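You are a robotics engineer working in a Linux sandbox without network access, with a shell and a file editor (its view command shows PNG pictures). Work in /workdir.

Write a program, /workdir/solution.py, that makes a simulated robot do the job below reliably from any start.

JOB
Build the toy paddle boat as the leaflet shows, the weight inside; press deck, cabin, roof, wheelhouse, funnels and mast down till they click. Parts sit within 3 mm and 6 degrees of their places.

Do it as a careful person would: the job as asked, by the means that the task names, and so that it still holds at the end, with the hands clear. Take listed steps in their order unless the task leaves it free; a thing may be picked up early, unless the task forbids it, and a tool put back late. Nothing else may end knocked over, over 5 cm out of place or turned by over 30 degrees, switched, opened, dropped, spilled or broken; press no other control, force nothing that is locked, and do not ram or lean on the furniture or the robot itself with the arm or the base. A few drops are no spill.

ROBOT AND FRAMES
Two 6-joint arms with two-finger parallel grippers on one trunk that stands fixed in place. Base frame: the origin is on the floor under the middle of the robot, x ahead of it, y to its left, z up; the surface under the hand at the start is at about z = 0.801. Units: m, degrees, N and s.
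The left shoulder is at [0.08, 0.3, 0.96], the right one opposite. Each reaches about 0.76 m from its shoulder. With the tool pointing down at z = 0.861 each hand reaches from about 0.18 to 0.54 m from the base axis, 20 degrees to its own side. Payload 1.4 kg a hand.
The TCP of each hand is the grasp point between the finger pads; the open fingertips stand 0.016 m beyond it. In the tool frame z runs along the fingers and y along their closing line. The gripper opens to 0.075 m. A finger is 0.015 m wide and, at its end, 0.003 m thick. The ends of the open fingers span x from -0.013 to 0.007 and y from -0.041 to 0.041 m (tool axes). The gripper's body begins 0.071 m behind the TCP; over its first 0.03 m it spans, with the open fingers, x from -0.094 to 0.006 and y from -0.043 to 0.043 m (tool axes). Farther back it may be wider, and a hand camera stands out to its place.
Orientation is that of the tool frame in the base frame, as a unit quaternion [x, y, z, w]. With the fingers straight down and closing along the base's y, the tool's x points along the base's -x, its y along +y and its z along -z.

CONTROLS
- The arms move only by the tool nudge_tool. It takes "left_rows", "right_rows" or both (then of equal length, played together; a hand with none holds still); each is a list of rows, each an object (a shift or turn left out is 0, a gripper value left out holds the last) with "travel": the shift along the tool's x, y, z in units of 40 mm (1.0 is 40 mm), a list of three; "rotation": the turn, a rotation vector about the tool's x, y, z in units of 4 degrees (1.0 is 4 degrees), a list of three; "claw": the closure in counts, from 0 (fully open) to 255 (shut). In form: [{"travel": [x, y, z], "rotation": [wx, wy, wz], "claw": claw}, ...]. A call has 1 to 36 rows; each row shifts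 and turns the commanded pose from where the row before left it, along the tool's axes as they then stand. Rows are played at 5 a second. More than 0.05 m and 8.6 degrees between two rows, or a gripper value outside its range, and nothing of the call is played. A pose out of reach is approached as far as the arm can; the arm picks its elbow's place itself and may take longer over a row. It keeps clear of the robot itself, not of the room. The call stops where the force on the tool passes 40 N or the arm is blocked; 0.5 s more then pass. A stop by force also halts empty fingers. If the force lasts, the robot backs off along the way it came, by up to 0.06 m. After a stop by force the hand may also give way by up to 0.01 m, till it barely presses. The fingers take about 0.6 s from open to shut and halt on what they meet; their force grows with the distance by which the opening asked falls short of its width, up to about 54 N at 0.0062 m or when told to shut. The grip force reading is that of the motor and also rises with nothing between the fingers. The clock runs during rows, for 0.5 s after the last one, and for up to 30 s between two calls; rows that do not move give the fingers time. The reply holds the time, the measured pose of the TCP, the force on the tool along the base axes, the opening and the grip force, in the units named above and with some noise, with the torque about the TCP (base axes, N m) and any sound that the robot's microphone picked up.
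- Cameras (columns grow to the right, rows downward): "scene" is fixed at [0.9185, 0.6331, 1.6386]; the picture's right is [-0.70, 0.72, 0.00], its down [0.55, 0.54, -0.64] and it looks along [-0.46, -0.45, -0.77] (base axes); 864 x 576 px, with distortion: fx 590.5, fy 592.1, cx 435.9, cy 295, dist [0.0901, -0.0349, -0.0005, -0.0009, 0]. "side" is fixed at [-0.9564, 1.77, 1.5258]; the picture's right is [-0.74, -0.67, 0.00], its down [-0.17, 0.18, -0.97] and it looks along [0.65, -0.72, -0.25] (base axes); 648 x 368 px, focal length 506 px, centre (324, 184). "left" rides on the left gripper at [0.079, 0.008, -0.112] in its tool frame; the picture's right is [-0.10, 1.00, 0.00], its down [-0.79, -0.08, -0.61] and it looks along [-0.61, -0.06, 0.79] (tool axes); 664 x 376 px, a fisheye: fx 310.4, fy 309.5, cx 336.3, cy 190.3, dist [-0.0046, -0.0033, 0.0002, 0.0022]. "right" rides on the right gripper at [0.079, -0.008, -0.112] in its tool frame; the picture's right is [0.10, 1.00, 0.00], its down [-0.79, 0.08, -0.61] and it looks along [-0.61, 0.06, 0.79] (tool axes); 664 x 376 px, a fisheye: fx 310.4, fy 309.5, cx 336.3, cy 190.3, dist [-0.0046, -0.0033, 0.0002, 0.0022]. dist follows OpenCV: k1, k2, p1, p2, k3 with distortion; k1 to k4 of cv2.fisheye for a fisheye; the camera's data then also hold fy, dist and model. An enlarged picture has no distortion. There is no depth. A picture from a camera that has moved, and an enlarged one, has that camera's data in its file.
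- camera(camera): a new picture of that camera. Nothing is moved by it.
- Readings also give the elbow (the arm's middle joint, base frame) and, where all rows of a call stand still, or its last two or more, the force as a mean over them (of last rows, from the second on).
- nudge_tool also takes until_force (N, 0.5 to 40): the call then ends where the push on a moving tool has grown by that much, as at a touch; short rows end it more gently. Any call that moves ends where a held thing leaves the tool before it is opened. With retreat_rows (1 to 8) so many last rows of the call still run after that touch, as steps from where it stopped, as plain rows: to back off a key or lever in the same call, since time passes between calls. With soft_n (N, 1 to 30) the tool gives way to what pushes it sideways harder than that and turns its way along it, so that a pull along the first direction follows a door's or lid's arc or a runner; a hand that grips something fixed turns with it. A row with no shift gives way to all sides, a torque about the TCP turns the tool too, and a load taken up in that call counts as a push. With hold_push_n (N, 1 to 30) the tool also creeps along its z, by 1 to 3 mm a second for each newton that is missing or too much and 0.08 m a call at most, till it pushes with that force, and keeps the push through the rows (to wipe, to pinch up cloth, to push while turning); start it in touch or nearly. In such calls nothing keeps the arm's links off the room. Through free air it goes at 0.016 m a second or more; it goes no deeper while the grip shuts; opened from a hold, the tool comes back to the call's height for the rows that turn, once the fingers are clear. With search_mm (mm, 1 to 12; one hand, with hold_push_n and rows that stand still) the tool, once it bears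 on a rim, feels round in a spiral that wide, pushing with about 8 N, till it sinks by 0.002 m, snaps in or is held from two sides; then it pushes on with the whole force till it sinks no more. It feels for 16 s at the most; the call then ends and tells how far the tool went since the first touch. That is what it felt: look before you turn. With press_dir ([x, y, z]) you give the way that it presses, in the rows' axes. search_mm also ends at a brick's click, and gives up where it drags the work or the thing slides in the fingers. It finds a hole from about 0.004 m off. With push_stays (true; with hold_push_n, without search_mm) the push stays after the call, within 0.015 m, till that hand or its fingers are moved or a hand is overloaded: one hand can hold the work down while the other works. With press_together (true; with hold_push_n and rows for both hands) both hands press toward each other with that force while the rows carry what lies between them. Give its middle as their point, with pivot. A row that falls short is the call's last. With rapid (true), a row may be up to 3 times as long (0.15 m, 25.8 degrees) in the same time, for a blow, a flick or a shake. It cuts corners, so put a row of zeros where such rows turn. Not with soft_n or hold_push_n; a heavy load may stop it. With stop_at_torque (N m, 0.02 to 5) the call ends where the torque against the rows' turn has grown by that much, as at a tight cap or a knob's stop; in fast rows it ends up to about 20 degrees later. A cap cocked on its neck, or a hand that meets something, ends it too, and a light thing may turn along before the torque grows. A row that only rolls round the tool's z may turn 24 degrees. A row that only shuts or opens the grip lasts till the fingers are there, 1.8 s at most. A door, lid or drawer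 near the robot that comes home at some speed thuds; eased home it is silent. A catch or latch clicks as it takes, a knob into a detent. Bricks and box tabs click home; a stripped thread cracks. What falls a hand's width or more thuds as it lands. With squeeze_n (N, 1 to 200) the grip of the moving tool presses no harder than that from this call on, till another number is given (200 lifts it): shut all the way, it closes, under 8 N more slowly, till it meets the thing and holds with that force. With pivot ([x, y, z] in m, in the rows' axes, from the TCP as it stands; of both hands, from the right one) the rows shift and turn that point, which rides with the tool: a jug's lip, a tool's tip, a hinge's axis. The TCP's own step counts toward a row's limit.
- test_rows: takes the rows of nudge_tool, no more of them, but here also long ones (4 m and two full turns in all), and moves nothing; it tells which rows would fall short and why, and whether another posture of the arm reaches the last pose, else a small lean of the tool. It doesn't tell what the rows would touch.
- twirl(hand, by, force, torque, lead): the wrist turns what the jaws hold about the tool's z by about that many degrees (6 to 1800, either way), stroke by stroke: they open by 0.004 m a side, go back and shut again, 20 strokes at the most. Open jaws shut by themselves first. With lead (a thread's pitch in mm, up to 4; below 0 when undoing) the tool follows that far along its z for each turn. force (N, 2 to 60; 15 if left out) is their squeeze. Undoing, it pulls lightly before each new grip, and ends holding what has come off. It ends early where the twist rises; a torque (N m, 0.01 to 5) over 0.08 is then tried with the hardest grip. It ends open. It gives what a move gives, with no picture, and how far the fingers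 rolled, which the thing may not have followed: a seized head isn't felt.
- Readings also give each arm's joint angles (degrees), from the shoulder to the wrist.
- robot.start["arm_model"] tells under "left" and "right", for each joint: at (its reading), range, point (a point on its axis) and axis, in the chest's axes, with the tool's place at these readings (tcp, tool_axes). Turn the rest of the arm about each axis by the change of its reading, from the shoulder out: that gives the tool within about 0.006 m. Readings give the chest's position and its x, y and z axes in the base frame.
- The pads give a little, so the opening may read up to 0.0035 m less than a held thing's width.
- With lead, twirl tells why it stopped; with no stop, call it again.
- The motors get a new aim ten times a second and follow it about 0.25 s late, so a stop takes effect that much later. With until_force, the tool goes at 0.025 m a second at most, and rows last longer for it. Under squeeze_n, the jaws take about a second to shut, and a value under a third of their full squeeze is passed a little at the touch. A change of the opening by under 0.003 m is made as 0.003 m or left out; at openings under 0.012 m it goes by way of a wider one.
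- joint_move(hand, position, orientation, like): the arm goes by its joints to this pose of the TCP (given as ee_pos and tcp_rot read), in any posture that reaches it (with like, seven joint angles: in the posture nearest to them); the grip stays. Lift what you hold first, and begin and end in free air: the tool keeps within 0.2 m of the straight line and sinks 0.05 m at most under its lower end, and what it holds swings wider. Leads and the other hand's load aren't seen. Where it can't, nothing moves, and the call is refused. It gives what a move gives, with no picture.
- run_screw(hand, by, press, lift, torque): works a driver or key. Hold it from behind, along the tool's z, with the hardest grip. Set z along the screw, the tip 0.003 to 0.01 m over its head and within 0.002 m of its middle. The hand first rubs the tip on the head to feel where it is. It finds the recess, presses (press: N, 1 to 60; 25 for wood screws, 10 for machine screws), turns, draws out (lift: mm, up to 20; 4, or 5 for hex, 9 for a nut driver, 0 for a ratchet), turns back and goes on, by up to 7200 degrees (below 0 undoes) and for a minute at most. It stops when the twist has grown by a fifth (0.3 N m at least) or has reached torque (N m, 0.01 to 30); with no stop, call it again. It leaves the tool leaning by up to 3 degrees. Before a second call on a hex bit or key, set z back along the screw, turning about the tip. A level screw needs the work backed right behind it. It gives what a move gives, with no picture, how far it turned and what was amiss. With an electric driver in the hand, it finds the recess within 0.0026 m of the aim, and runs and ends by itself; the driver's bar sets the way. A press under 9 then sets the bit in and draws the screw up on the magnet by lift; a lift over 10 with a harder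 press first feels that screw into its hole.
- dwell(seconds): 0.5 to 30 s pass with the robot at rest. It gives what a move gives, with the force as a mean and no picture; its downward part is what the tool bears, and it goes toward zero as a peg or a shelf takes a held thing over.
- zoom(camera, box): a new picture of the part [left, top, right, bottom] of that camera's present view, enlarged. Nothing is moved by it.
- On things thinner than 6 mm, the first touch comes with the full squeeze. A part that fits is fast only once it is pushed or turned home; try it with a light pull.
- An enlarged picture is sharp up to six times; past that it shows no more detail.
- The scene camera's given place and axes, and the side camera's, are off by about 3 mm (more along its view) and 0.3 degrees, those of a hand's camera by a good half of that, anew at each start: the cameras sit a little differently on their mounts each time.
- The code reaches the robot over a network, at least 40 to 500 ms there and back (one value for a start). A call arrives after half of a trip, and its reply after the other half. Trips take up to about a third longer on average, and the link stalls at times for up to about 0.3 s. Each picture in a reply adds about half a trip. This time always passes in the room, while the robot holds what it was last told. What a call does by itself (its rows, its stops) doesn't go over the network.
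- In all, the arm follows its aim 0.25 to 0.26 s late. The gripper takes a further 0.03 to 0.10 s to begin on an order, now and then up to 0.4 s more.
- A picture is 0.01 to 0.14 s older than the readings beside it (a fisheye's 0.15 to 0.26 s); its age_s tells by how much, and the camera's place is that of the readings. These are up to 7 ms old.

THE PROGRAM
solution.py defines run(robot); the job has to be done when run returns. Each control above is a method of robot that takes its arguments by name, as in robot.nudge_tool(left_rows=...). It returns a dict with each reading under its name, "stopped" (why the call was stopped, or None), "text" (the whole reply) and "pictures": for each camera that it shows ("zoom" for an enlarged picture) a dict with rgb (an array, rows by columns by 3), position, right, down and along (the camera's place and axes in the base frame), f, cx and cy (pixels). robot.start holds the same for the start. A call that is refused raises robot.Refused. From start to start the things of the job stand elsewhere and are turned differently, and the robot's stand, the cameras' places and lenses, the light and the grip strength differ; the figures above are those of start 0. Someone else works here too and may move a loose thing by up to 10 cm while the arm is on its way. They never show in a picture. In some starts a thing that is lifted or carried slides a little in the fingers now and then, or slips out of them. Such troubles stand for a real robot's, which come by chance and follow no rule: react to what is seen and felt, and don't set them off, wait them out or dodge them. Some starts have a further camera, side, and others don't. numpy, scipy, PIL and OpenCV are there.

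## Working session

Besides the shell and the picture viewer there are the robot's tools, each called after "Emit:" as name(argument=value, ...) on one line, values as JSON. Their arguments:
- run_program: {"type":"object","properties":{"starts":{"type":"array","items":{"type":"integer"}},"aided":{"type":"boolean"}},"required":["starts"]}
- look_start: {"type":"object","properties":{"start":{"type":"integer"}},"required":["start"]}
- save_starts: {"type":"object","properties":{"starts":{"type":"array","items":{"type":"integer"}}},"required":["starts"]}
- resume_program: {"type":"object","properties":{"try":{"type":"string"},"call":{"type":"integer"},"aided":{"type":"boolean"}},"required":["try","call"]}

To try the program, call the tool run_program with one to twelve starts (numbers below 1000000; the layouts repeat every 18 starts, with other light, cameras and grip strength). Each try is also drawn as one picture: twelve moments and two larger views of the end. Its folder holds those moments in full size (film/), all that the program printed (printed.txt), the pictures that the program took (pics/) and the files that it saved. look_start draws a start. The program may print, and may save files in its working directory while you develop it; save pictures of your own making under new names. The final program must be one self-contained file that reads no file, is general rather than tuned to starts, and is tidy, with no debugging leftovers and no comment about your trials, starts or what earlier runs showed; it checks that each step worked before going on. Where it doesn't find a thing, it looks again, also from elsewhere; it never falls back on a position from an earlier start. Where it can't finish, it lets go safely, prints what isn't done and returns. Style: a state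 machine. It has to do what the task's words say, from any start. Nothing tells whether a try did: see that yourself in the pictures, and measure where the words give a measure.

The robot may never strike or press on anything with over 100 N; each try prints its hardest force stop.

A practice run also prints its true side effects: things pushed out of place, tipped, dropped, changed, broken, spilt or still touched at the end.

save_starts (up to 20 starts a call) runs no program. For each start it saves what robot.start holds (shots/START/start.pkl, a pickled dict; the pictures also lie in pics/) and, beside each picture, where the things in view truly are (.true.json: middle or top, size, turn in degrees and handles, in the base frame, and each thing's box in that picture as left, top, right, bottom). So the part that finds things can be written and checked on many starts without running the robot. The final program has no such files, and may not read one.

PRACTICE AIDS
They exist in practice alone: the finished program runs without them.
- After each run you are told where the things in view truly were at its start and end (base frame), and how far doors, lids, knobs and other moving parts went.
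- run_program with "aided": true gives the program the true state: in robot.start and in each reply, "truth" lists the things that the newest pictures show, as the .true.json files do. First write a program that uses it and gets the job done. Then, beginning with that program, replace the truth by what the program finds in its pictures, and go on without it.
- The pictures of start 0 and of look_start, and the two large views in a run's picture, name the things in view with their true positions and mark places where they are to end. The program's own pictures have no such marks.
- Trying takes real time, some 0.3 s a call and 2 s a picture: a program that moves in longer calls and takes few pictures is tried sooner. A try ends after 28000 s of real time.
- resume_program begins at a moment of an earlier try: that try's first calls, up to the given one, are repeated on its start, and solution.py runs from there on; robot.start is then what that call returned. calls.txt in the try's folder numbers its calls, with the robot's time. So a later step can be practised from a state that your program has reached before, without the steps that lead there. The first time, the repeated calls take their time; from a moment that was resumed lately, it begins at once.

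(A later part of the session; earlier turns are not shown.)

```bash
cd /workdir && cat src/e_colour.py src/f_view.py src/g_fit.py src/h_kit.py
```

```text
from d_shapes import *  # build: drop


# ----------------------------------------------------------------------------
# Colours. A tint is the logarithm of red and of blue over green, with the picture balanced on the mat
# ----------------------------------------------------------------------------

MAT_COLOUR = np.array([76, 92, 92], np.float32)
TINT_LOW, TINT_STEP, TINT_COUNT = np.array([(-1.6, -2.8, 2.0), (0.025, 0.03, 0.25), (160, 128, 16)], np.float32)

# Paint, palest tint, deepest tint, how far a tint may lie off the line between them, range of brightness
SHADES = [(RED, (0.5, -0.08), (2.2, -0.9), 0.15, (15, 400)),
          (ORANGE, (0.52, -0.7), (0.8, -2.6), 0.09, (25, 400)),
          (YELLOW, (0.16, -0.7), (0.36, -2.8), 0.1, (30, 400)),
          (GREEN, (-0.25, -0.33), (-1.4, -1.5), 0.12, (10, 400)),
          (BLUE, (-0.3, 0.25), (-1.4, 0.75), 0.09, (20, 400)),
          (WHITE, (0.0, -0.06), (0.09, -0.2), 0.04, (60, 400)),
          (NAVY, (-0.1, 0.1), (0.08, -0.1), 0.08, (0, 55)),
          (STEEL, (0.03, -0.08), (0.13, -0.24), 0.045, (40, 140)),
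          (STEEL, (-0.18, 0.05), (0.25, -0.42), 0.05, (20, 60)),
          (MAT, (-0.21, 0.05), (-0.14, -0.06), 0.045, (30, 180)),
          (BLACK, (0.0, -0.05), (0.16, -0.25), 0.06, (0, 75)),
          (BEIGE, (0.15, -0.27), (0.3, -0.5), 0.045, (50, 400))]


def tints(colours):
    logs = np.log(colours + np.float32(8))
    red, green, blue = logs[..., 0], logs[..., 1], logs[..., 2]
    return red - green, blue - green, np.maximum(np.maximum(red, green), blue)


def colour_codes(colours):
    """Each colour's column in LIKENESS."""
    code = 0
    for value, low, step, count in zip(tints(colours), TINT_LOW, TINT_STEP, TINT_COUNT):
        code = code * int(count) + np.clip((value - low) / step, 0, count - 1).astype(np.int32)
    return code


def likeness_table():
    """For each paint and colour code, from 0 to 1, how well they agree."""
    red, blue, bright = [low + step * (np.arange(count) + 0.5) for low, step, count in zip(TINT_LOW, TINT_STEP, TINT_COUNT)]
    tint = np.stack(np.meshgrid(red, blue, indexing="ij"), -1)
    table = np.zeros((OTHER + 1, *TINT_COUNT.astype(int)), np.float32)
    for paint, pale, deep, width, limits in SHADES:
        line, (darkest, brightest) = np.subtract(deep, pale), np.log(np.add(limits, 8))
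        along = np.clip((tint - pale) @ line / (line @ line), 0, 1)
        off = ((tint - pale - along[..., None] * line) ** 2).sum(-1, keepdims=True) / (width**2 + 2 / np.exp(2 * bright))
        beyond = (bright - np.clip(bright, darkest, brightest)) / 0.3
        table[paint] = np.maximum(table[paint], (1 + (off + beyond**2) / 4) ** -2)
    table /= np.maximum(table.max(0), 0.25)
    table[OTHER] = 1 - table[:WHITE].max(0)
    return table.reshape(len(table), -1)


LIKENESS = likeness_table()
GROUND_LIKENESS = np.maximum(np.maximum(LIKENESS[MAT], LIKENESS[BEIGE]), 0.3)


def balance(rgb):
    """The gains that give the mat in this picture its usual colour."""
    colours = rgb[::6, ::6].reshape(-1, 3)
    red, blue, bright = tints(colours)
    mat = colours[(red < -0.08) & (red > -0.33) & (abs(blue) < 0.16) & (bright > 3.6)]
    if len(mat) < 150:
        return np.ones(3, np.float32)
    gain = MAT_COLOUR / np.median(mat, 0).astype(np.float32)
    return gain * np.clip(gain[1], 0.7, 1.4) / gain[1]
from e_colour import *  # build: drop


# ----------------------------------------------------------------------------
# Frames, what is believed about them, and camera views
# ----------------------------------------------------------------------------

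class Frame:
    """A pose in a parent frame (or in the world), and the shape that rides on it."""

    def __init__(self, local, parent=None, shape=None):
        self.local, self.parent, self.shape = local, parent, shape

    @property
    def pose(self):
        return self.local if self.parent is None else self.parent.pose @ self.local

    @property
    def centre(self):
        return apply(self.pose, self.shape.centre)

    def lineage(self):
        return [self] + (self.parent.lineage() if self.parent else [])

    def move(self, step):
        self.local = nudged(self.local, step)

    def put(self, where, parent):
        self.local, self.parent = where if parent is None else inverse(parent.pose) @ where, parent


class JointErrors:
    """By how much an arm's six joints stand off their readings. A belief treats it as a frame."""

    def __init__(self):
        self.local = np.zeros(6)

    def move(self, step):
        self.local = self.local + step


class Belief:
    """The joint covariance of the steps (in its parent's axes) by which each of some frames may be off."""

    def __init__(self):
        self.slots, self.covariance = {}, np.zeros((0, 0))

    def reset(self, frame, sigma, sources=None):
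        """Give the frame an error of its own, on top of the errors of the sources times their gains."""
        if frame not in self.slots:
            self.slots[frame] = len(self.covariance) + np.arange(6)
            self.covariance = np.pad(self.covariance, (0, 6))
        change = np.eye(len(self.covariance))
        change[self.slots[frame]] = 0
        for source, gain in (sources or {}).items():
            change[np.ix_(self.slots[frame], self.slots[source])] = gain
        self.covariance = change @ self.covariance @ change.T
        self.loosen(frame, sigma)

    def loosen(self, frame, sigma, gain=np.eye(6)):
        self.covariance[np.ix_(self.slots[frame], self.slots[frame])] += gain * sigma**2 @ gain.T

    def save(self):
        return [frame.local for frame in self.slots], self.covariance.copy()

    def restore(self, saved):
        for frame, local in zip(self.slots, saved[0]):
            frame.local = local
        self.covariance = saved[1].copy()


def camera_pose(picture):
    axes = np.array([picture["right"], picture["down"], picture["along"]], float).T
    return pose(Rotation.from_matrix(axes).as_matrix(), picture["position"])


class View:
    """An undistorted picture, the frame of its camera and the pieces of the robot as they then stood."""

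    def __init__(self, picture, frame, blockers):
        self.rgb = np.ascontiguousarray(picture["rgb"])
        self.size, self.gain = np.array(self.rgb.shape[1::-1]), balance(self.rgb)
        self.focal, self.middle = picture["f"], np.array([picture["cx"], picture["cy"]]) - 0.5
        self.frame, self.blockers = frame, blockers
        self.codes = colour_codes(cv2.GaussianBlur(self.rgb, (3, 3), 0.7) * self.gain)
        self.open = np.ones(self.codes.shape, np.uint8)

    @property
    def eye(self):
        return self.frame.pose[:3, 3]

    def freeze(self, anchor):
        """Tie the view to the anchor instead of the arms, so that it stays right when they move on."""
        self.frame, *self.blockers = [Frame(inverse(anchor.pose) @ frame.pose, anchor, frame.shape)
                                      for frame in (self.frame, *self.blockers)]
        return self

    def project(self, points):
        """Pixels and depths of points in the world."""
        local = apply(inverse(self.frame.pose), points)
        depth = np.maximum(local[..., 2], 5 * MM)
        return local[..., :2] * (self.focal / depth)[..., None] + self.middle, depth

    def rays(self, pixels):
        """Directions in the world, each of depth one."""
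        flat = (np.asarray(pixels) - self.middle) / self.focal
        return np.concatenate([flat, np.ones_like(flat[..., :1])], -1) @ self.frame.pose[:3, :3].T

    def holds(self, pixels, margin=0):
        return ((pixels >= margin) & (pixels <= self.size - 1 - margin)).all(-1)

    def cast(self, pixels, bodies):
        """Depth and paint of what should show at each pixel."""
        return cast(self.eye, self.rays(pixels), list(bodies) + self.blockers)

    def mask(self, bodies):
        """Mark the pixels that are taken up neither by these bodies nor by the robot."""
        self.open[:] = 0
        self.open[1:-1, 1:-1] = 1
        for body in list(bodies) + self.blockers:
            for piece in body.shape.pieces:
                pixels, depth = self.project(apply(body.pose, piece))
                if depth.max() > 0.03:
                    cv2.fillConvexPoly(self.open, cv2.convexHull(pixels.round().astype(np.int32)), 0)

    def sample(self, points):
        """Colour code, openness (0 or 1) and depth where points in the world show."""
        pixels, depth = self.project(points)
        pixels = np.clip(pixels + 0.5, 0, self.size - 1).astype(np.int32)
        index = pixels[..., 1] * self.size[0] + pixels[..., 0]
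        return self.codes.take(index), self.open.take(index), depth


def cast(origin, rays, bodies):
    """For each ray: how many of its lengths away it meets the first of the bodies, and the paint there."""
    depth, paint = np.full(len(rays), np.inf), np.full(len(rays), OTHER)
    for body in bodies:
        back = inverse(body.pose)
        reach, face = body.shape.cast(apply(back, origin), rays @ back[:3, :3].T)
        nearer = reach < depth
        depth[nearer], paint[nearer] = reach[nearer], body.shape.paints[face[nearer]]
    return depth, paint
from f_view import *  # build: drop


# ----------------------------------------------------------------------------
# Fitting the edges of the models to pictures
# ----------------------------------------------------------------------------

FINEST_REACH = 0.5 * MM


class Outline:
    """The edges of one body that should show in one view, and where the picture has them."""

    def __init__(self, view, body, bodies):
        self.view, self.body = view, body
        shape = body.shape
        eye = apply(inverse(body.pose), view.eye)
        facing = (shape.normals @ eye > shape.offsets)[shape.edge_faces]
        self.index = np.flatnonzero((facing[:, 0] != facing[:, 1]) | (facing[:, 0] & shape.edge_sharp))
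        pixels, depth, across, run = self.place()
        keep = np.flatnonzero(view.holds(pixels, 4) & (depth > 0.03))
        if len(keep):
            covered = np.cumsum(run[keep])
            keep = keep[np.diff(covered // max(3, covered[-1] / 200), prepend=0) > 0]
            pixels, aside = pixels[keep], 0.4 * across[keep]
            reach, paint = view.cast(np.vstack([pixels - aside, pixels + aside]), bodies)
            reach, paint = reach.reshape(2, -1), paint.reshape(2, -1)
            shown = reach.max(0) > depth[keep] - MM
            keep, self.paints = keep[shown], paint[:, shown]
            self.border = (self.paints[0] != self.paints[1]) | (self.paints[0] == STEEL)
        self.index = self.index[keep]

    def place(self):
        """Pixel, depth, unit normal and length in pixels of each piece of edge."""
        where, shape = self.body.pose, self.body.shape
        self.points = apply(where, shape.edge_points[self.index])
        ends = self.points + shape.edge_runs[self.index] @ where[:3, :3].T
        (pixels, ends), (depth, _) = self.view.project(np.stack([self.points, ends]))
        return pixels, depth, unit(ends - pixels)[:, ::-1] * (1, -1), np.linalg.norm(ends - pixels, axis=1)

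    def match(self, reach):
        """Look across each piece of edge, up to reach metres, for the step in colour that suits it best."""
        view = self.view
        pixels, depth, across, _ = self.place()
        self.scale = view.focal / depth
        span = max(reach * self.scale.mean(), 2.0)
        stride = max(1.0, span / 20)
        count = int(span / stride) + 4
        steps = np.arange(-count, count + 1) * stride
        line = pixels[:, None] + steps[:, None] * across[:, None]
        strip = np.concatenate([line + k * across[:, None, ::-1] * (1, -1) for k in (-1.5, 0, 1.5)])
        colours = cv2.remap(view.rgb, strip.astype(np.float32), None, cv2.INTER_LINEAR, borderMode=cv2.BORDER_REPLICATE)
        colours = colours.reshape(3, len(pixels), -1, 3).mean(0, dtype=np.float32)
        slope = np.linalg.norm(colours[:, 2:] - colours[:, :-2], axis=2)
        before, here, after = slope[:, :-2], slope[:, 1:-1], slope[:, 2:]
        floor = 4 + 0.04 * colours[:, 2:-2].max(2)
        codes = colour_codes(colours * view.gain)
        fits = 0.1 + 0.9 * LIKENESS[self.paints[..., None], np.stack([codes[:, :-4], codes[:, 4:]])]
        merit = here**2 / (here**2 + floor**2) * fits.prod(0) * ((here >= before) & (here > after))
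        nearness = 1 / (1 + (steps[2:-2] / span) ** 2)
        best = (np.arange(len(pixels)), np.argmax(merit * nearness**2 * here**0.3, 1))
        before, here, after = before[best], here[best], after[best]
        peak = np.clip((after - before) / np.maximum(4 * here - 2 * (before + after), 1e-6), -1, 1)
        self.found = pixels + (steps[2:-2][best[1]] + stride * peak)[:, None] * across
        self.across, self.merit, self.span = across, merit[best], span
        self.trust = self.merit * np.where(self.border, 1, (self.paints[0] != BLACK) * (0.4 if reach < 2.5 * MM else 0.05))

    def derivative(self, belief):
        """The slots of the frames that move these edges in the picture, and how far each step moves each piece."""
        _, depth, across, _ = self.place()
        camera = self.view.frame.pose
        local = apply(inverse(camera), self.points)
        pull = np.c_[across, -(across * local[:, :2]).sum(1) / depth] @ camera[:3, :3].T
        carriers, holders = self.body.lineage(), self.view.frame.lineage()
        slots, columns = [], []
        for frame in carriers + holders:
            sign = (frame in carriers) - (frame in holders)
            if sign and frame in belief.slots:
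                axes = np.eye(3) if frame.parent is None else frame.parent.pose[:3, :3]
                columns += [sign * pull @ axes, sign * np.cross(self.points - frame.pose[:3, 3], pull) @ axes]
                slots.append(belief.slots[frame])
        return np.concatenate(slots), np.hstack(columns)

    def doubt(self, belief):
        """How far the edges may lie from where they are believed, in metres."""
        slots, derivative = self.derivative(belief)
        return math.sqrt((derivative @ belief.covariance[np.ix_(slots, slots)] * derivative).sum(1).mean())

    def misses(self):
        return ((self.place()[0] - self.found) * self.across).sum(1)

    def agreement(self):
        """For each piece of edge, from 0 to 1, how well the picture shows it where it should be."""
        slack = np.maximum(0.9, 0.35 * MM * self.scale)
        return self.merit * np.exp(-0.5 * (self.misses() / slack) ** 2)


def fit(belief, views, targets, bodies):
    """Move the belief's frames till the targets' edges lie on the pictures' edges; returns the outlines."""
    stiffness = np.linalg.inv(belief.covariance)
    system, total, reaches, edges, widest = stiffness, np.zeros(len(stiffness)), {}, [], math.inf
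    for stage in range(12):
        if stage > 2 and widest < 1.5 * FINEST_REACH:
            break
        if stage < 2 or widest > 2 * MM:
            edges = [Outline(view, body, bodies) for view in views for body in targets]
            edges = [outline for outline in edges if len(outline.index) >= 4]
        widest = 0
        for outline in edges:
            key = outline.view, outline.body
            reaches[key] = reaches.get(key) or 2.5 * outline.doubt(belief)
            reach = max(reaches[key] * 0.55**stage, FINEST_REACH)
            outline.match(reach)
            widest = max(widest, reach)
        for tolerance in (0.8, 0.35):
            system, slope = stiffness.copy(), stiffness @ total
            for outline in edges:
                miss, (slots, derivative) = outline.misses(), outline.derivative(belief)
                noise = ((0.3 / outline.scale) ** 2 + (0.08 * MM) ** 2) * (1 + len(miss) / 40)
                weight = outline.trust / (1 + (miss / (tolerance * outline.span)) ** 2) ** 2 / noise
                system[np.ix_(slots, slots)] += derivative.T @ (derivative * weight[:, None])
                slope[slots] += derivative.T @ (miss / outline.scale * weight)
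            step = np.linalg.solve(system, -slope)
            total += step
            for frame, slot in belief.slots.items():
                frame.move(step[slot])
    covariance = np.linalg.inv(system)
    belief.covariance = (covariance + covariance.T) / 2
    return edges


def agreement(edges, body):
    """From 0 to 1, how well the pictures bear out the body's edges. Those within one paint often show faintly."""
    found, expected = 0, 4
    for outline in edges:
        if outline.body is body:
            found += outline.agreement() @ np.where(outline.border, 1, 0.6)
            expected += np.where(outline.border, 1, 0.35).sum()
    return found / expected
from g_fit import *  # build: drop


# ----------------------------------------------------------------------------
# What each kind of part is like, how it can be held and where it belongs
# ----------------------------------------------------------------------------

@dataclass
class Hold:
    """A place for the pads, in millimetres: their middle, the closing line and the part's width there."""
    point: tuple
    closing: np.ndarray
    width: float
    cost: float = 0.0


@dataclass(eq=False)
class Kind:
    name: str
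    shape: Shape
    paints: list
    ups: list
    folds: int = 1
    holds: tuple = ()
    depth: float = 0.0
    drop: float = 0.0
    press_points: tuple = ()
    flips: bool = False

    @property
    def is_round(self):
        return self.folds == ROUND

    @cached_property
    def turns(self):
        """The turns that leave the part as it is."""
        turns = pose(turn(Z * np.arange(self.folds)[:, None] * 2 * math.pi / self.folds))
        flip = pose(turn(X * math.pi), 2 * self.shape.centre[2] * Z)
        return np.concatenate([turns, turns @ flip]) if self.flips else turns

    @cached_property
    def rests(self):
        """For each of the ups, the pose in which the part lies on z = 0 with its middle over the origin."""
        shape, rests = self.shape, []
        faces = ConvexHull(shape.corners).equations
        heights = -faces @ np.r_[shape.patches[0].mean(0), 1]
        for up in self.ups:
            face = faces[np.argmin(heights + (faces[:, :3] @ up > -0.9))]
            rotation = turn_between(face[:3], -Z)
            rests.append(pose(rotation, np.r_[-(rotation @ shape.centre)[:2], -face[3]]))
        return np.array(rests)


ROUND = 24

# paints: by which it is spotted; ups: its directions that may point up when it lies loose; folds: its symmetry;
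# depth: how far it slides onto its seat; drop: how far above the seat it may be let go; press_points: if it clicks
HULL = Kind("hull", hull_shape(), [RED], [Z])
WEIGHT = Kind("weight", weight_shape(), [STEEL], [Z, Y, X], 2,
              (Hold((0, 0, 16), Y, 20), Hold((0, 0, 16), X, 40), Hold((0, 0, 11), X, 40), Hold((0, 0, 11), Y, 20),
               Hold((0, 0, 11), Z, 22)), 16 * MM, 7 * MM, flips=True)
DECK = Kind("deck", deck_shape(), [YELLOW], [Z], 1, (Hold((2, 0, 12), Y, 35.8), Hold((0, 0, 12), X, 59.4, 0.3)),
            19 * MM, press_points=((0, 0, 19), (22, 0, 19), (-22, 0, 19)))
RING = Kind("life ring", ring_shape(), [RED, WHITE], [Z], ROUND, (Hold((0, 0, 5.5), Y, 30.4),), 14.5 * MM, 2 * MM)
WHEEL = Kind("paddle wheel", wheel_shape(), [GREEN], [X], ROUND, (Hold((12, 0, 0), Z, 46), Hold((0, 0, 0), Y, 42, 2)),
             12 * MM, 2 * MM, flips=True)
CABIN = Kind("cabin", cabin_shape(), [WHITE], [Z, -Z, Y, X], 2,
             (Hold((0, 0, 24), Y, 48), Hold((33.4, 0, 24), X, 5.2, 1), Hold((0, 21.4, 24), Y, 5.2, 1),
              Hold((0, 21.4, 17), Z, 34, 1)),
             14.5 * MM, press_points=((0, 21.4, 34), (0, -21.4, 34), (33.4, 0, 34), (-33.4, 0, 34)))
ROOF = Kind("roof", roof_shape(), [BLUE], [Z, -Z], 1,
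            (Hold((0, 0, 12), Y, 56), Hold((WHEELHOUSE_X, 0, 21), Y, 17.8, 0.5), Hold((WHEELHOUSE_X, 0, 21), X, 17.8, 0.5)),
            10 * MM, press_points=((-3, 0, ROOF_TOP), (WHEELHOUSE_X, 0, 27.3)))
WHEELHOUSE = Kind("wheelhouse", wheelhouse_shape(), [RED, WHITE], [Z, X, -Z], 4,
                  (Hold((0, 0, 25), Y, 33), Hold((0, 0, 15), Z, 30, 1)), 13 * MM, press_points=((0, 0, 30),))
FUNNEL = Kind("funnel", funnel_shape(), [ORANGE], [X, Z, -Z], ROUND, (Hold((0, 0, 27), Y, 18.6), Hold((0, 0, 22), Z, 44, 1)),
              14.5 * MM, press_points=((0, 0, 44),))
MAST = Kind("mast", mast_shape(), [WHITE], [Z, X], ROUND, (Hold((0, 0, 45), Y, 12.2),), 14.5 * MM, press_points=((0, 0, 81),))
FLAG = Kind("flag", flag_shape(), [GREEN], [Z, Y], 1,
            (*[Hold((0, 0, 9), turn(Z * angle * DEG) @ Y, 13.8, abs(angle) / 60) for angle in range(-60, 61, 15)],
             Hold((0, 0, 8.5), Z, 17, 1)), 19 * MM, 1.5 * MM, flips=True)

# The leaflet's steps in their order: the kind of part, the step that it sits on, and its seat there in millimetres
LEAFLET = [(WEIGHT, HULL, (0, 0, POCKET_FLOOR)),
           (DECK, HULL, (0, 0, HULL_TOP)),
           (RING, HULL, (STERN_PEG, 0, HULL_TOP + DECK_TOP)),
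           (WHEEL, HULL, (FORK_X, 0, FORK_FLOOR + 3)),
           (CABIN, DECK, (0, 0, DECK_TOP)),
           (ROOF, CABIN, (0, 0, CABIN_TOP - ROOF_UNDER)),
           (WHEELHOUSE, ROOF, (WHEELHOUSE_X, 0, ROOF_TOP)),
           (FUNNEL, ROOF, (FUNNEL_X, FUNNEL_Y, ROOF_TOP)),
           (FUNNEL, ROOF, (FUNNEL_X, -FUNNEL_Y, ROOF_TOP)),
           (MAST, HULL, (BOW_PEG, 0, HULL_TOP + DECK_TOP)),
           (FLAG, MAST, (0, 0, MAST_SHOULDER))]


class Part(Frame):
    """One piece of the kit. It has a parent while its place is known."""

    def __init__(self, kind, support=None, seat=(0, 0, 0)):
        super().__init__(np.eye(4), shape=kind.shape)
        self.kind, self.support = kind, support
        self.seat = pose(turn(X * 90 * DEG) if kind is WHEEL else None, np.array(seat) * MM)
        self.clicked = self.done = False
```

```bash
cd /workdir && cat src/i_find.py src/j_arm.py src/k_world.py
```

```text
from h_kit import *  # build: drop


# ----------------------------------------------------------------------------
# Finding the board and the parts
# ----------------------------------------------------------------------------

RANDOM = np.random.default_rng(0)
LYING, LEANING = spread([3, 3, 0.3], [0.5, 0.5, 8]), spread(3, 8)


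def grid(*axes):
    return np.stack(np.meshgrid(*axes, indexing="ij"), -1)


def cover(views, shape, poses):
    """For each pose: by how much the shape's paints outweigh the ground where it would show, and how large it would show."""
    points, paints, shown = shape.patches
    points = apply(poses, points)
    gain, size = np.zeros((2, len(poses)))
    for view in views:
        codes, is_open, depth = view.sample(points)
        towards = ((view.eye - points.mean(1))[:, None] @ poses[:, :3, :3])[:, 0]
        weight = shown[np.argmax(towards @ DIRECTIONS.T, 1)] * is_open / depth**2
        gain += (weight * (LIKENESS[paints, codes] - GROUND_LIKENESS[codes])).sum(1)
        size += weight.sum(1)
    return gain, size


def climb(score, start, middle, sigma, rounds=6, count=50):
    """The best-scoring pose near the start, by drawing turns about the middle and shifts ever closer to the best ones."""
    pivot, mean, best = pose(position=middle), np.zeros(6), np.zeros(6)
    for _ in range(rounds):
        steps = np.vstack([best, mean, mean + RANDOM.normal(size=(count, 6)) * sigma])
        poses = nudged(start @ pivot, steps) @ inverse(pivot)
        scores = score(poses)
        order = np.argsort(-scores)[:count // 6]
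        best, mean, sigma = steps[order[0]], steps[order].mean(0), 0.6 * steps[order].std(0) + 0.3 * sigma
    return poses[order[0]], scores[order[0]]


def find_board(views):
    """The board's rough pose, from where the views show its mat; None if they show too little of it."""
    cells = grid(np.arange(0.1, 0.85, 0.015), np.arange(-0.9, 0.9, 0.015), [0.81]).reshape(-1, 3)
    votes = np.zeros(len(cells))
    for view in views:
        view.mask([])
        codes, is_open, _ = view.sample(cells)
        votes += is_open * (LIKENESS[MAT, codes] - 0.5 * LIKENESS[OTHER, codes])
    if (votes > 0).sum() < 150:
        return None

    def score(poses):
        return (abs(apply(inverse(poses), cells)[..., :2]) < BOARD_HALF * MM).all(-1) @ votes

    return climb(score, pose(position=np.median(cells[votes > 0], 0)), np.zeros(3), spread([30, 90, 0], [0, 0, 8]), 12, 80)[0]


def ground_height(spots):
    """The height of the board or the counter at places given in the board's axes."""
    return np.where((abs(spots[..., :2]) < BOARD_HALF * MM).all(-1), 0, -BOARD_THICKNESS * MM)


def likely_spots(kind, views, board, most):
    """Places on and round the board, in its axes, where the views show patches of the kind's paints."""
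    pitch, radius = 3 * MM, kind.shape.radius
    cells = grid(np.arange(-0.135, 0.2, pitch), np.arange(-0.56, 0.56, pitch), [apply(kind.rests[0], kind.shape.centre)[2]])[:, :, 0]
    votes, weights = np.zeros((2, *cells.shape[:2]))
    for view in views:
        codes, is_open, depth = view.sample(apply(board.pose, cells))
        votes += is_open / depth**3 * np.maximum(LIKENESS[kind.paints][:, codes].max(0) - GROUND_LIKENESS[codes], 0)
        weights += is_open / depth**3
    votes[(cells[..., 0] > BOARD_HALF[0] * MM) & (abs(cells[..., 1]) < LEAFLET_HALF * MM)] = 0
    votes /= weights + 3
    votes = cv2.GaussianBlur(votes, (0, 0), 0.25 * radius / pitch) - 1.3 * cv2.blur(votes, (int(3 * radius / pitch),) * 2)
    spots, least = [], max(0.04, 0.25 * votes.max())
    while len(spots) < most and votes.max() > least:
        spots.append(cells[np.unravel_index(votes.argmax(), votes.shape)])
        votes[np.linalg.norm(cells - spots[-1], axis=-1) < 1.3 * radius] = 0
    return spots


@dataclass
class Sighting:
    """A pose for a part: how free its fit was, how usual such a pose is and how well it shows (both up to 1)."""
    pose: np.ndarray
    sigma: np.ndarray
    odds: float
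    quality: float


def examine(kind, views, where, bodies, sigma, odds=1.0):
    """Fit a part's edges from a rough pose, the cameras giving a little."""
    body, belief = Frame(where, shape=kind.shape), Belief()
    for view in views[1:]:
        belief.reset(view.frame, spread(1, 0.03))
    cameras = belief.save()
    belief.reset(body, sigma)
    edges = agreement(fit(belief, views, [body], bodies + [body]), body)
    gain, size = cover(views, kind.shape, body.local[None])
    belief.restore(cameras)
    paints = max(gain[0], 0) / (0.7 * size[0] + 1e-4)
    return Sighting(body.local, sigma, odds, odds * edges * (0.5 + 0.5 * paints))


def best_views(views, point, radius, most=3):
    """The views that show the room round a point largest."""
    def size(view):
        _, is_open, depth = view.sample(point + 0.6 * radius * DIRECTIONS)
        return is_open.mean() ** 2 * view.focal / depth.mean()

    ranked = sorted(views, key=size, reverse=True)[:most]
    return [view for view in ranked if size(view) > 0.3 * size(ranked[0])]


def sightings_at(kind, views, base, bodies):
    """The poses in which a part of this kind may lie near the origin of the base, on its x-y plane."""
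    shape, guesses, sightings = kind.shape, [], []
    reach = min(0.3 * shape.radius, 10 * MM)
    steps = grid([-reach, 0, reach], [-reach, 0, reach], [0], [0], [0], np.arange(0, 360, 30) * DEG).reshape(-1, 6)

    def score(poses):
        return cover(views, shape, poses)[0]

    for number, rest in enumerate(kind.rests):
        poses = nudged(base, steps) @ rest
        scores = score(poses)
        for _ in range(1 if kind.is_round and abs(rest[2, 2]) > 0.9 else 2):
            best = scores.argmax()
            where, gain = climb(score, poses[best], shape.centre, np.array([reach / 2, reach / 2, 0, 0, 0, 12 * DEG]), 4, 36)
            guesses.append((gain, where, 0.9 if number else 1))
            scores[abs(wrap(steps[:, 5] - steps[best, 5])) < 70 * DEG] = -np.inf
    least = max(0.7 * max(guess[0] for guess in guesses), 1e-5)
    sightings = [examine(kind, views, where, bodies, LYING, odds) for gain, where, odds in guesses if gain > least]
    sightings.sort(key=lambda sighting: -sighting.quality)
    if sightings and 0.06 < sightings[0].quality < 0.6:
        for sighting in sightings[:2]:
            where = climb(score, sighting.pose, shape.centre, spread(3, min(15, 0.4 / shape.radius)), 8)[0]
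            sightings.append(examine(kind, views, where, bodies, LEANING, 0.85 * sighting.odds))
    return sightings


def find_part(kind, views, board, bodies):
    """The best sighting of a loose part of this kind among what the known bodies leave unexplained, or None."""
    for view in views:
        view.mask(body for body in bodies if body is not board)
    sightings = []
    for spot in likely_spots(kind, views, board, 5):
        base = board.pose @ pose(position=np.r_[spot[:2], ground_height(spot)])
        near = best_views(views, apply(board.pose, spot), kind.shape.radius)
        close = [body for body in bodies if length(body.centre - base[:3, 3]) < body.shape.radius + kind.shape.radius + 0.06]
        sightings += sightings_at(kind, near, base, close)
        if any(sighting.quality > 0.5 for sighting in sightings):
            break
    return max(sightings, key=lambda sighting: sighting.quality, default=None)
from i_find import *  # build: drop


# ----------------------------------------------------------------------------
# An arm: its readings, and where its hand and camera truly are
# ----------------------------------------------------------------------------

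OPEN = 0.075
FINGER_SHAPES, PALM_SHAPE = {way: finger_shape(way) for way in (1, -1)}, palm_shape()
FOREARM_SHAPE = Shape(prism(circle(40, sides=8), 0, FOREARM / MM, OTHER), spacing=100)
WRIST_SHAPE = Shape(prism(circle(48, sides=8), -35, WRIST_LINK / MM + 30, BLACK), spacing=100)
JOINT_PLAY = np.radians([0.12, 0.1, 0.12, 0.3, 0.3, 0.15])
JOINT_STIFFNESS = np.array([80, 85, 75, 10, 10, 10])

# Balls that enclose the hand: middle in tool axes and radius, in millimetres
HAND_BALLS = np.array([(-5, 38, -5, 24), (-5, -38, -5, 24), (-20, 45, -50, 38), (-20, -45, -50, 38), (-65, 40, -75, 42),
                       (-65, -40, -75, 42), (-35, 0, -100, 50), (-44, 0, -165, 50), (35, 0, -113, 25), (79, 0, -112, 24)]) * MM
BALL_RADII = np.r_[HAND_BALLS[:, 3], np.full(8, 0.052)]


class Arm:
    def __init__(self, name, belief, start):
        self.name, self.belief = name, belief
        self.base, self.hand = Frame(pose(position=arm_base(name))), Frame(np.eye(4), shape=PALM_SHAPE)
        self.fingers = [Frame(np.eye(4), self.hand, shape) for shape in FINGER_SHAPES.values()]
        self.offsets, self.play = JointErrors(), JointErrors()
        self.read(start)
        self.lens = start["pictures"][name]
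        self.mount = inverse(forward(name, self.q)[0]) @ camera_pose(self.lens)
        self.camera = Frame(self.mount, self.hand)
        self.aim, self.trim, self.last_seen = self.q, np.zeros(6), self.q
        self.held = None
        belief.reset(self.base, spread([10, 5, 5], 0.7))
        belief.reset(self.offsets, np.radians([0.5, 1.2, 1.5, 2.5, 2, 2]))
        belief.reset(self.play, JOINT_PLAY)
        belief.reset(self.camera, spread(2, 0.2))
        self.predict()

    def read(self, reply):
        def reading(key):
            return np.array(reply[f"{self.name}_{key}"])

        self.q = solve_joints(self.name, pose(Rotation.from_quat(reading("tcp_rot")).as_matrix(), reading("ee_pos")))[0]
        self.width, self.force = float(reading("width")), reading("force")
        self.hand.local = self.tool(self.q)
        for way, finger in zip(FINGER_SHAPES, self.fingers):
            finger.local = pose(position=way * Y * self.width / 2)

    def read_picture(self, picture):
        self.q = solve_joints(self.name, camera_pose(picture) @ inverse(self.mount))[0]

    def predict(self):
        """Tell the belief how sure the hand's pose is after the moves since the last picture."""
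        moved_by = abs(self.q - self.last_seen).max()
        kept = math.exp(-moved_by / (30 * DEG)) * (0.9 if moved_by > 0.2 * DEG else 0.98)
        self.play.local, self.last_seen = kept * self.play.local, self.q
        self.hand.local = self.tool(self.q)
        by_joints, by_base = jacobian(self.name, self.q), np.eye(6)
        by_base[:3, 3:] = -skew(self.hand.local[:3, 3] - self.base.local[:3, 3])
        self.belief.reset(self.play, JOINT_PLAY * math.sqrt(1 - kept**2), {self.play: kept * np.eye(6)})
        self.belief.reset(self.hand, spread(0.15, 0.06), {self.offsets: by_joints, self.play: by_joints, self.base: by_base})

    @property
    def to_world(self):
        return self.base.local @ pose(position=-arm_base(self.name))

    @property
    def errors(self):
        return self.offsets.local + self.play.local

    def tool(self, q):
        """Where the tool truly is at these joint readings."""
        return self.to_world @ forward(self.name, q + self.errors)[0]

    def joints(self, tool):
        """The joint readings that bring the tool truly there, and their room to the limits."""
        return solve_joints(self.name, inverse(self.to_world) @ tool, self.errors)

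    def nearest_joints(self, tool):
        return np.clip(self.joints(tool)[0], JOINT_LOW, JOINT_HIGH)

    def balls(self, q):
        """The middles of balls that enclose the hand, the forearm (four) and the upper arm (four)."""
        tool, points, _ = forward(self.name, q + self.errors)
        shoulder, elbow, wrist = points[..., 1:2, :], points[..., 2:3, :], points[..., 3:4, :]
        along = np.arange(4)[:, None] / 4
        middles = [apply(tool, HAND_BALLS[:, :3]), wrist + (elbow - wrist) * along, elbow + (shoulder - elbow) * along]
        return apply(self.to_world, np.concatenate(middles, -2))

    def links(self):
        """The forearm and the wrist as bodies."""
        points = apply(self.to_world, forward(self.name, self.q + self.errors)[1])
        return [Frame(pose(turn_between(Z, end - start), start), shape=shape)
                for shape, start, end in zip((FOREARM_SHAPE, WRIST_SHAPE), points[2:], points[3:])]

    def box_round(self, point, radius):
        """The part of the hand camera's fisheye picture that holds a ball."""
        local = apply(inverse(self.camera.pose), point)
        size = np.array(self.lens["rgb"].shape[1::-1])
        middle = unit(local[:2]) * angle_between(local, Z) * self.lens["f"] + (self.lens["cx"], self.lens["cy"])
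        half = np.clip(math.atan2(radius, length(local)) * self.lens["f"], 56, 260) * np.array([1, 0.5])
        middle = np.clip(middle, half, size - half)
        return [int(round(edge)) for edge in (*(middle - half), *(middle + half))]
from j_arm import *  # build: drop


# ----------------------------------------------------------------------------
# What the robot knows of its work place
# ----------------------------------------------------------------------------

SURE, LIKELY = 0.45, 0.25
EASIEST_FIRST = [HULL, DECK, ROOF, WHEEL, CABIN, WHEELHOUSE, FUNNEL, RING, MAST, FLAG, WEIGHT]


class World:
    def __init__(self, start):
        self.belief = Belief()
        self.arms = [Arm(name, self.belief, start) for name in SIDE]
        self.board = Frame(np.eye(4), shape=board_shape())
        self.fittings = Frame(np.eye(4), self.board, fittings_shape())
        self.backdrop = Frame(np.eye(4), self.board, backdrop_shape())
        self.hull = Part(HULL)
        self.parts = [self.hull]
        for kind, support, seat in LEAFLET:
            self.parts.append(Part(kind, next(part for part in self.parts if part.kind is support), seat))
        self.album = []

    @property
    def has_board(self):
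        return self.board in self.belief.slots

    def knows(self, part):
        return not isinstance(part.lineage()[-1], Part)

    @property
    def known(self):
        return [part for part in self.parts if self.knows(part)]

    @property
    def missing(self):
        return [part for kind in EASIEST_FIRST for part in self.parts if part.kind is kind and part.parent is None]

    def other(self, arm):
        return self.arms[arm is self.arms[0]]

    def place(self, part, where, parent, sigma):
        part.put(where, parent)
        self.belief.reset(part, sigma)

    def view(self, arm, picture):
        arm.read_picture(picture)
        other = self.other(arm)
        return View(picture, arm.camera, [arm.hand, *arm.fingers, other.hand, *other.fingers, *other.links()])

    def gauge_camera(self, arm, view):
        """Find how the camera sits on its mount from where it shows its own fingers."""
        fit(self.belief, [view], arm.fingers, [])

    def locate_board(self, views):
        where = find_board(views)
        if where is not None:
            self.board.local = where
            self.belief.reset(self.board, spread([15, 25, 10], [0.01, 0.01, 3]))

    def update(self, views):
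        """Bring arms, board and known parts into line with new views; returns the outlines."""
        for arm in self.arms:
            arm.predict()
        self.belief.loosen(self.board, spread([0.4, 0.4, 0.02], [0, 0, 0.05]))
        for part in self.known:
            self.belief.loosen(part, spread([0.5, 0.5, 0.05], [0.05, 0.05, 0.5]) if part.parent is self.board else spread(0.1, 0.15))
        bodies = [self.board, *self.known]
        edges = fit(self.belief, views, bodies, bodies)
        self.album = self.album[-8:] + [view.freeze(self.board) for view in views]
        return edges

    def spot(self, part, views, least):
        """Look for a loose part in the views, and take note of it if it shows well enough."""
        bodies = [self.board, self.fittings, *[body for body in self.known if part not in body.lineage()]]
        sighting = find_part(part.kind, views, self.board, bodies)
        if sighting is None or sighting.quality < least:
            return None
        self.place(part, sighting.pose, self.board, sighting.sigma / 2)
        return sighting
```

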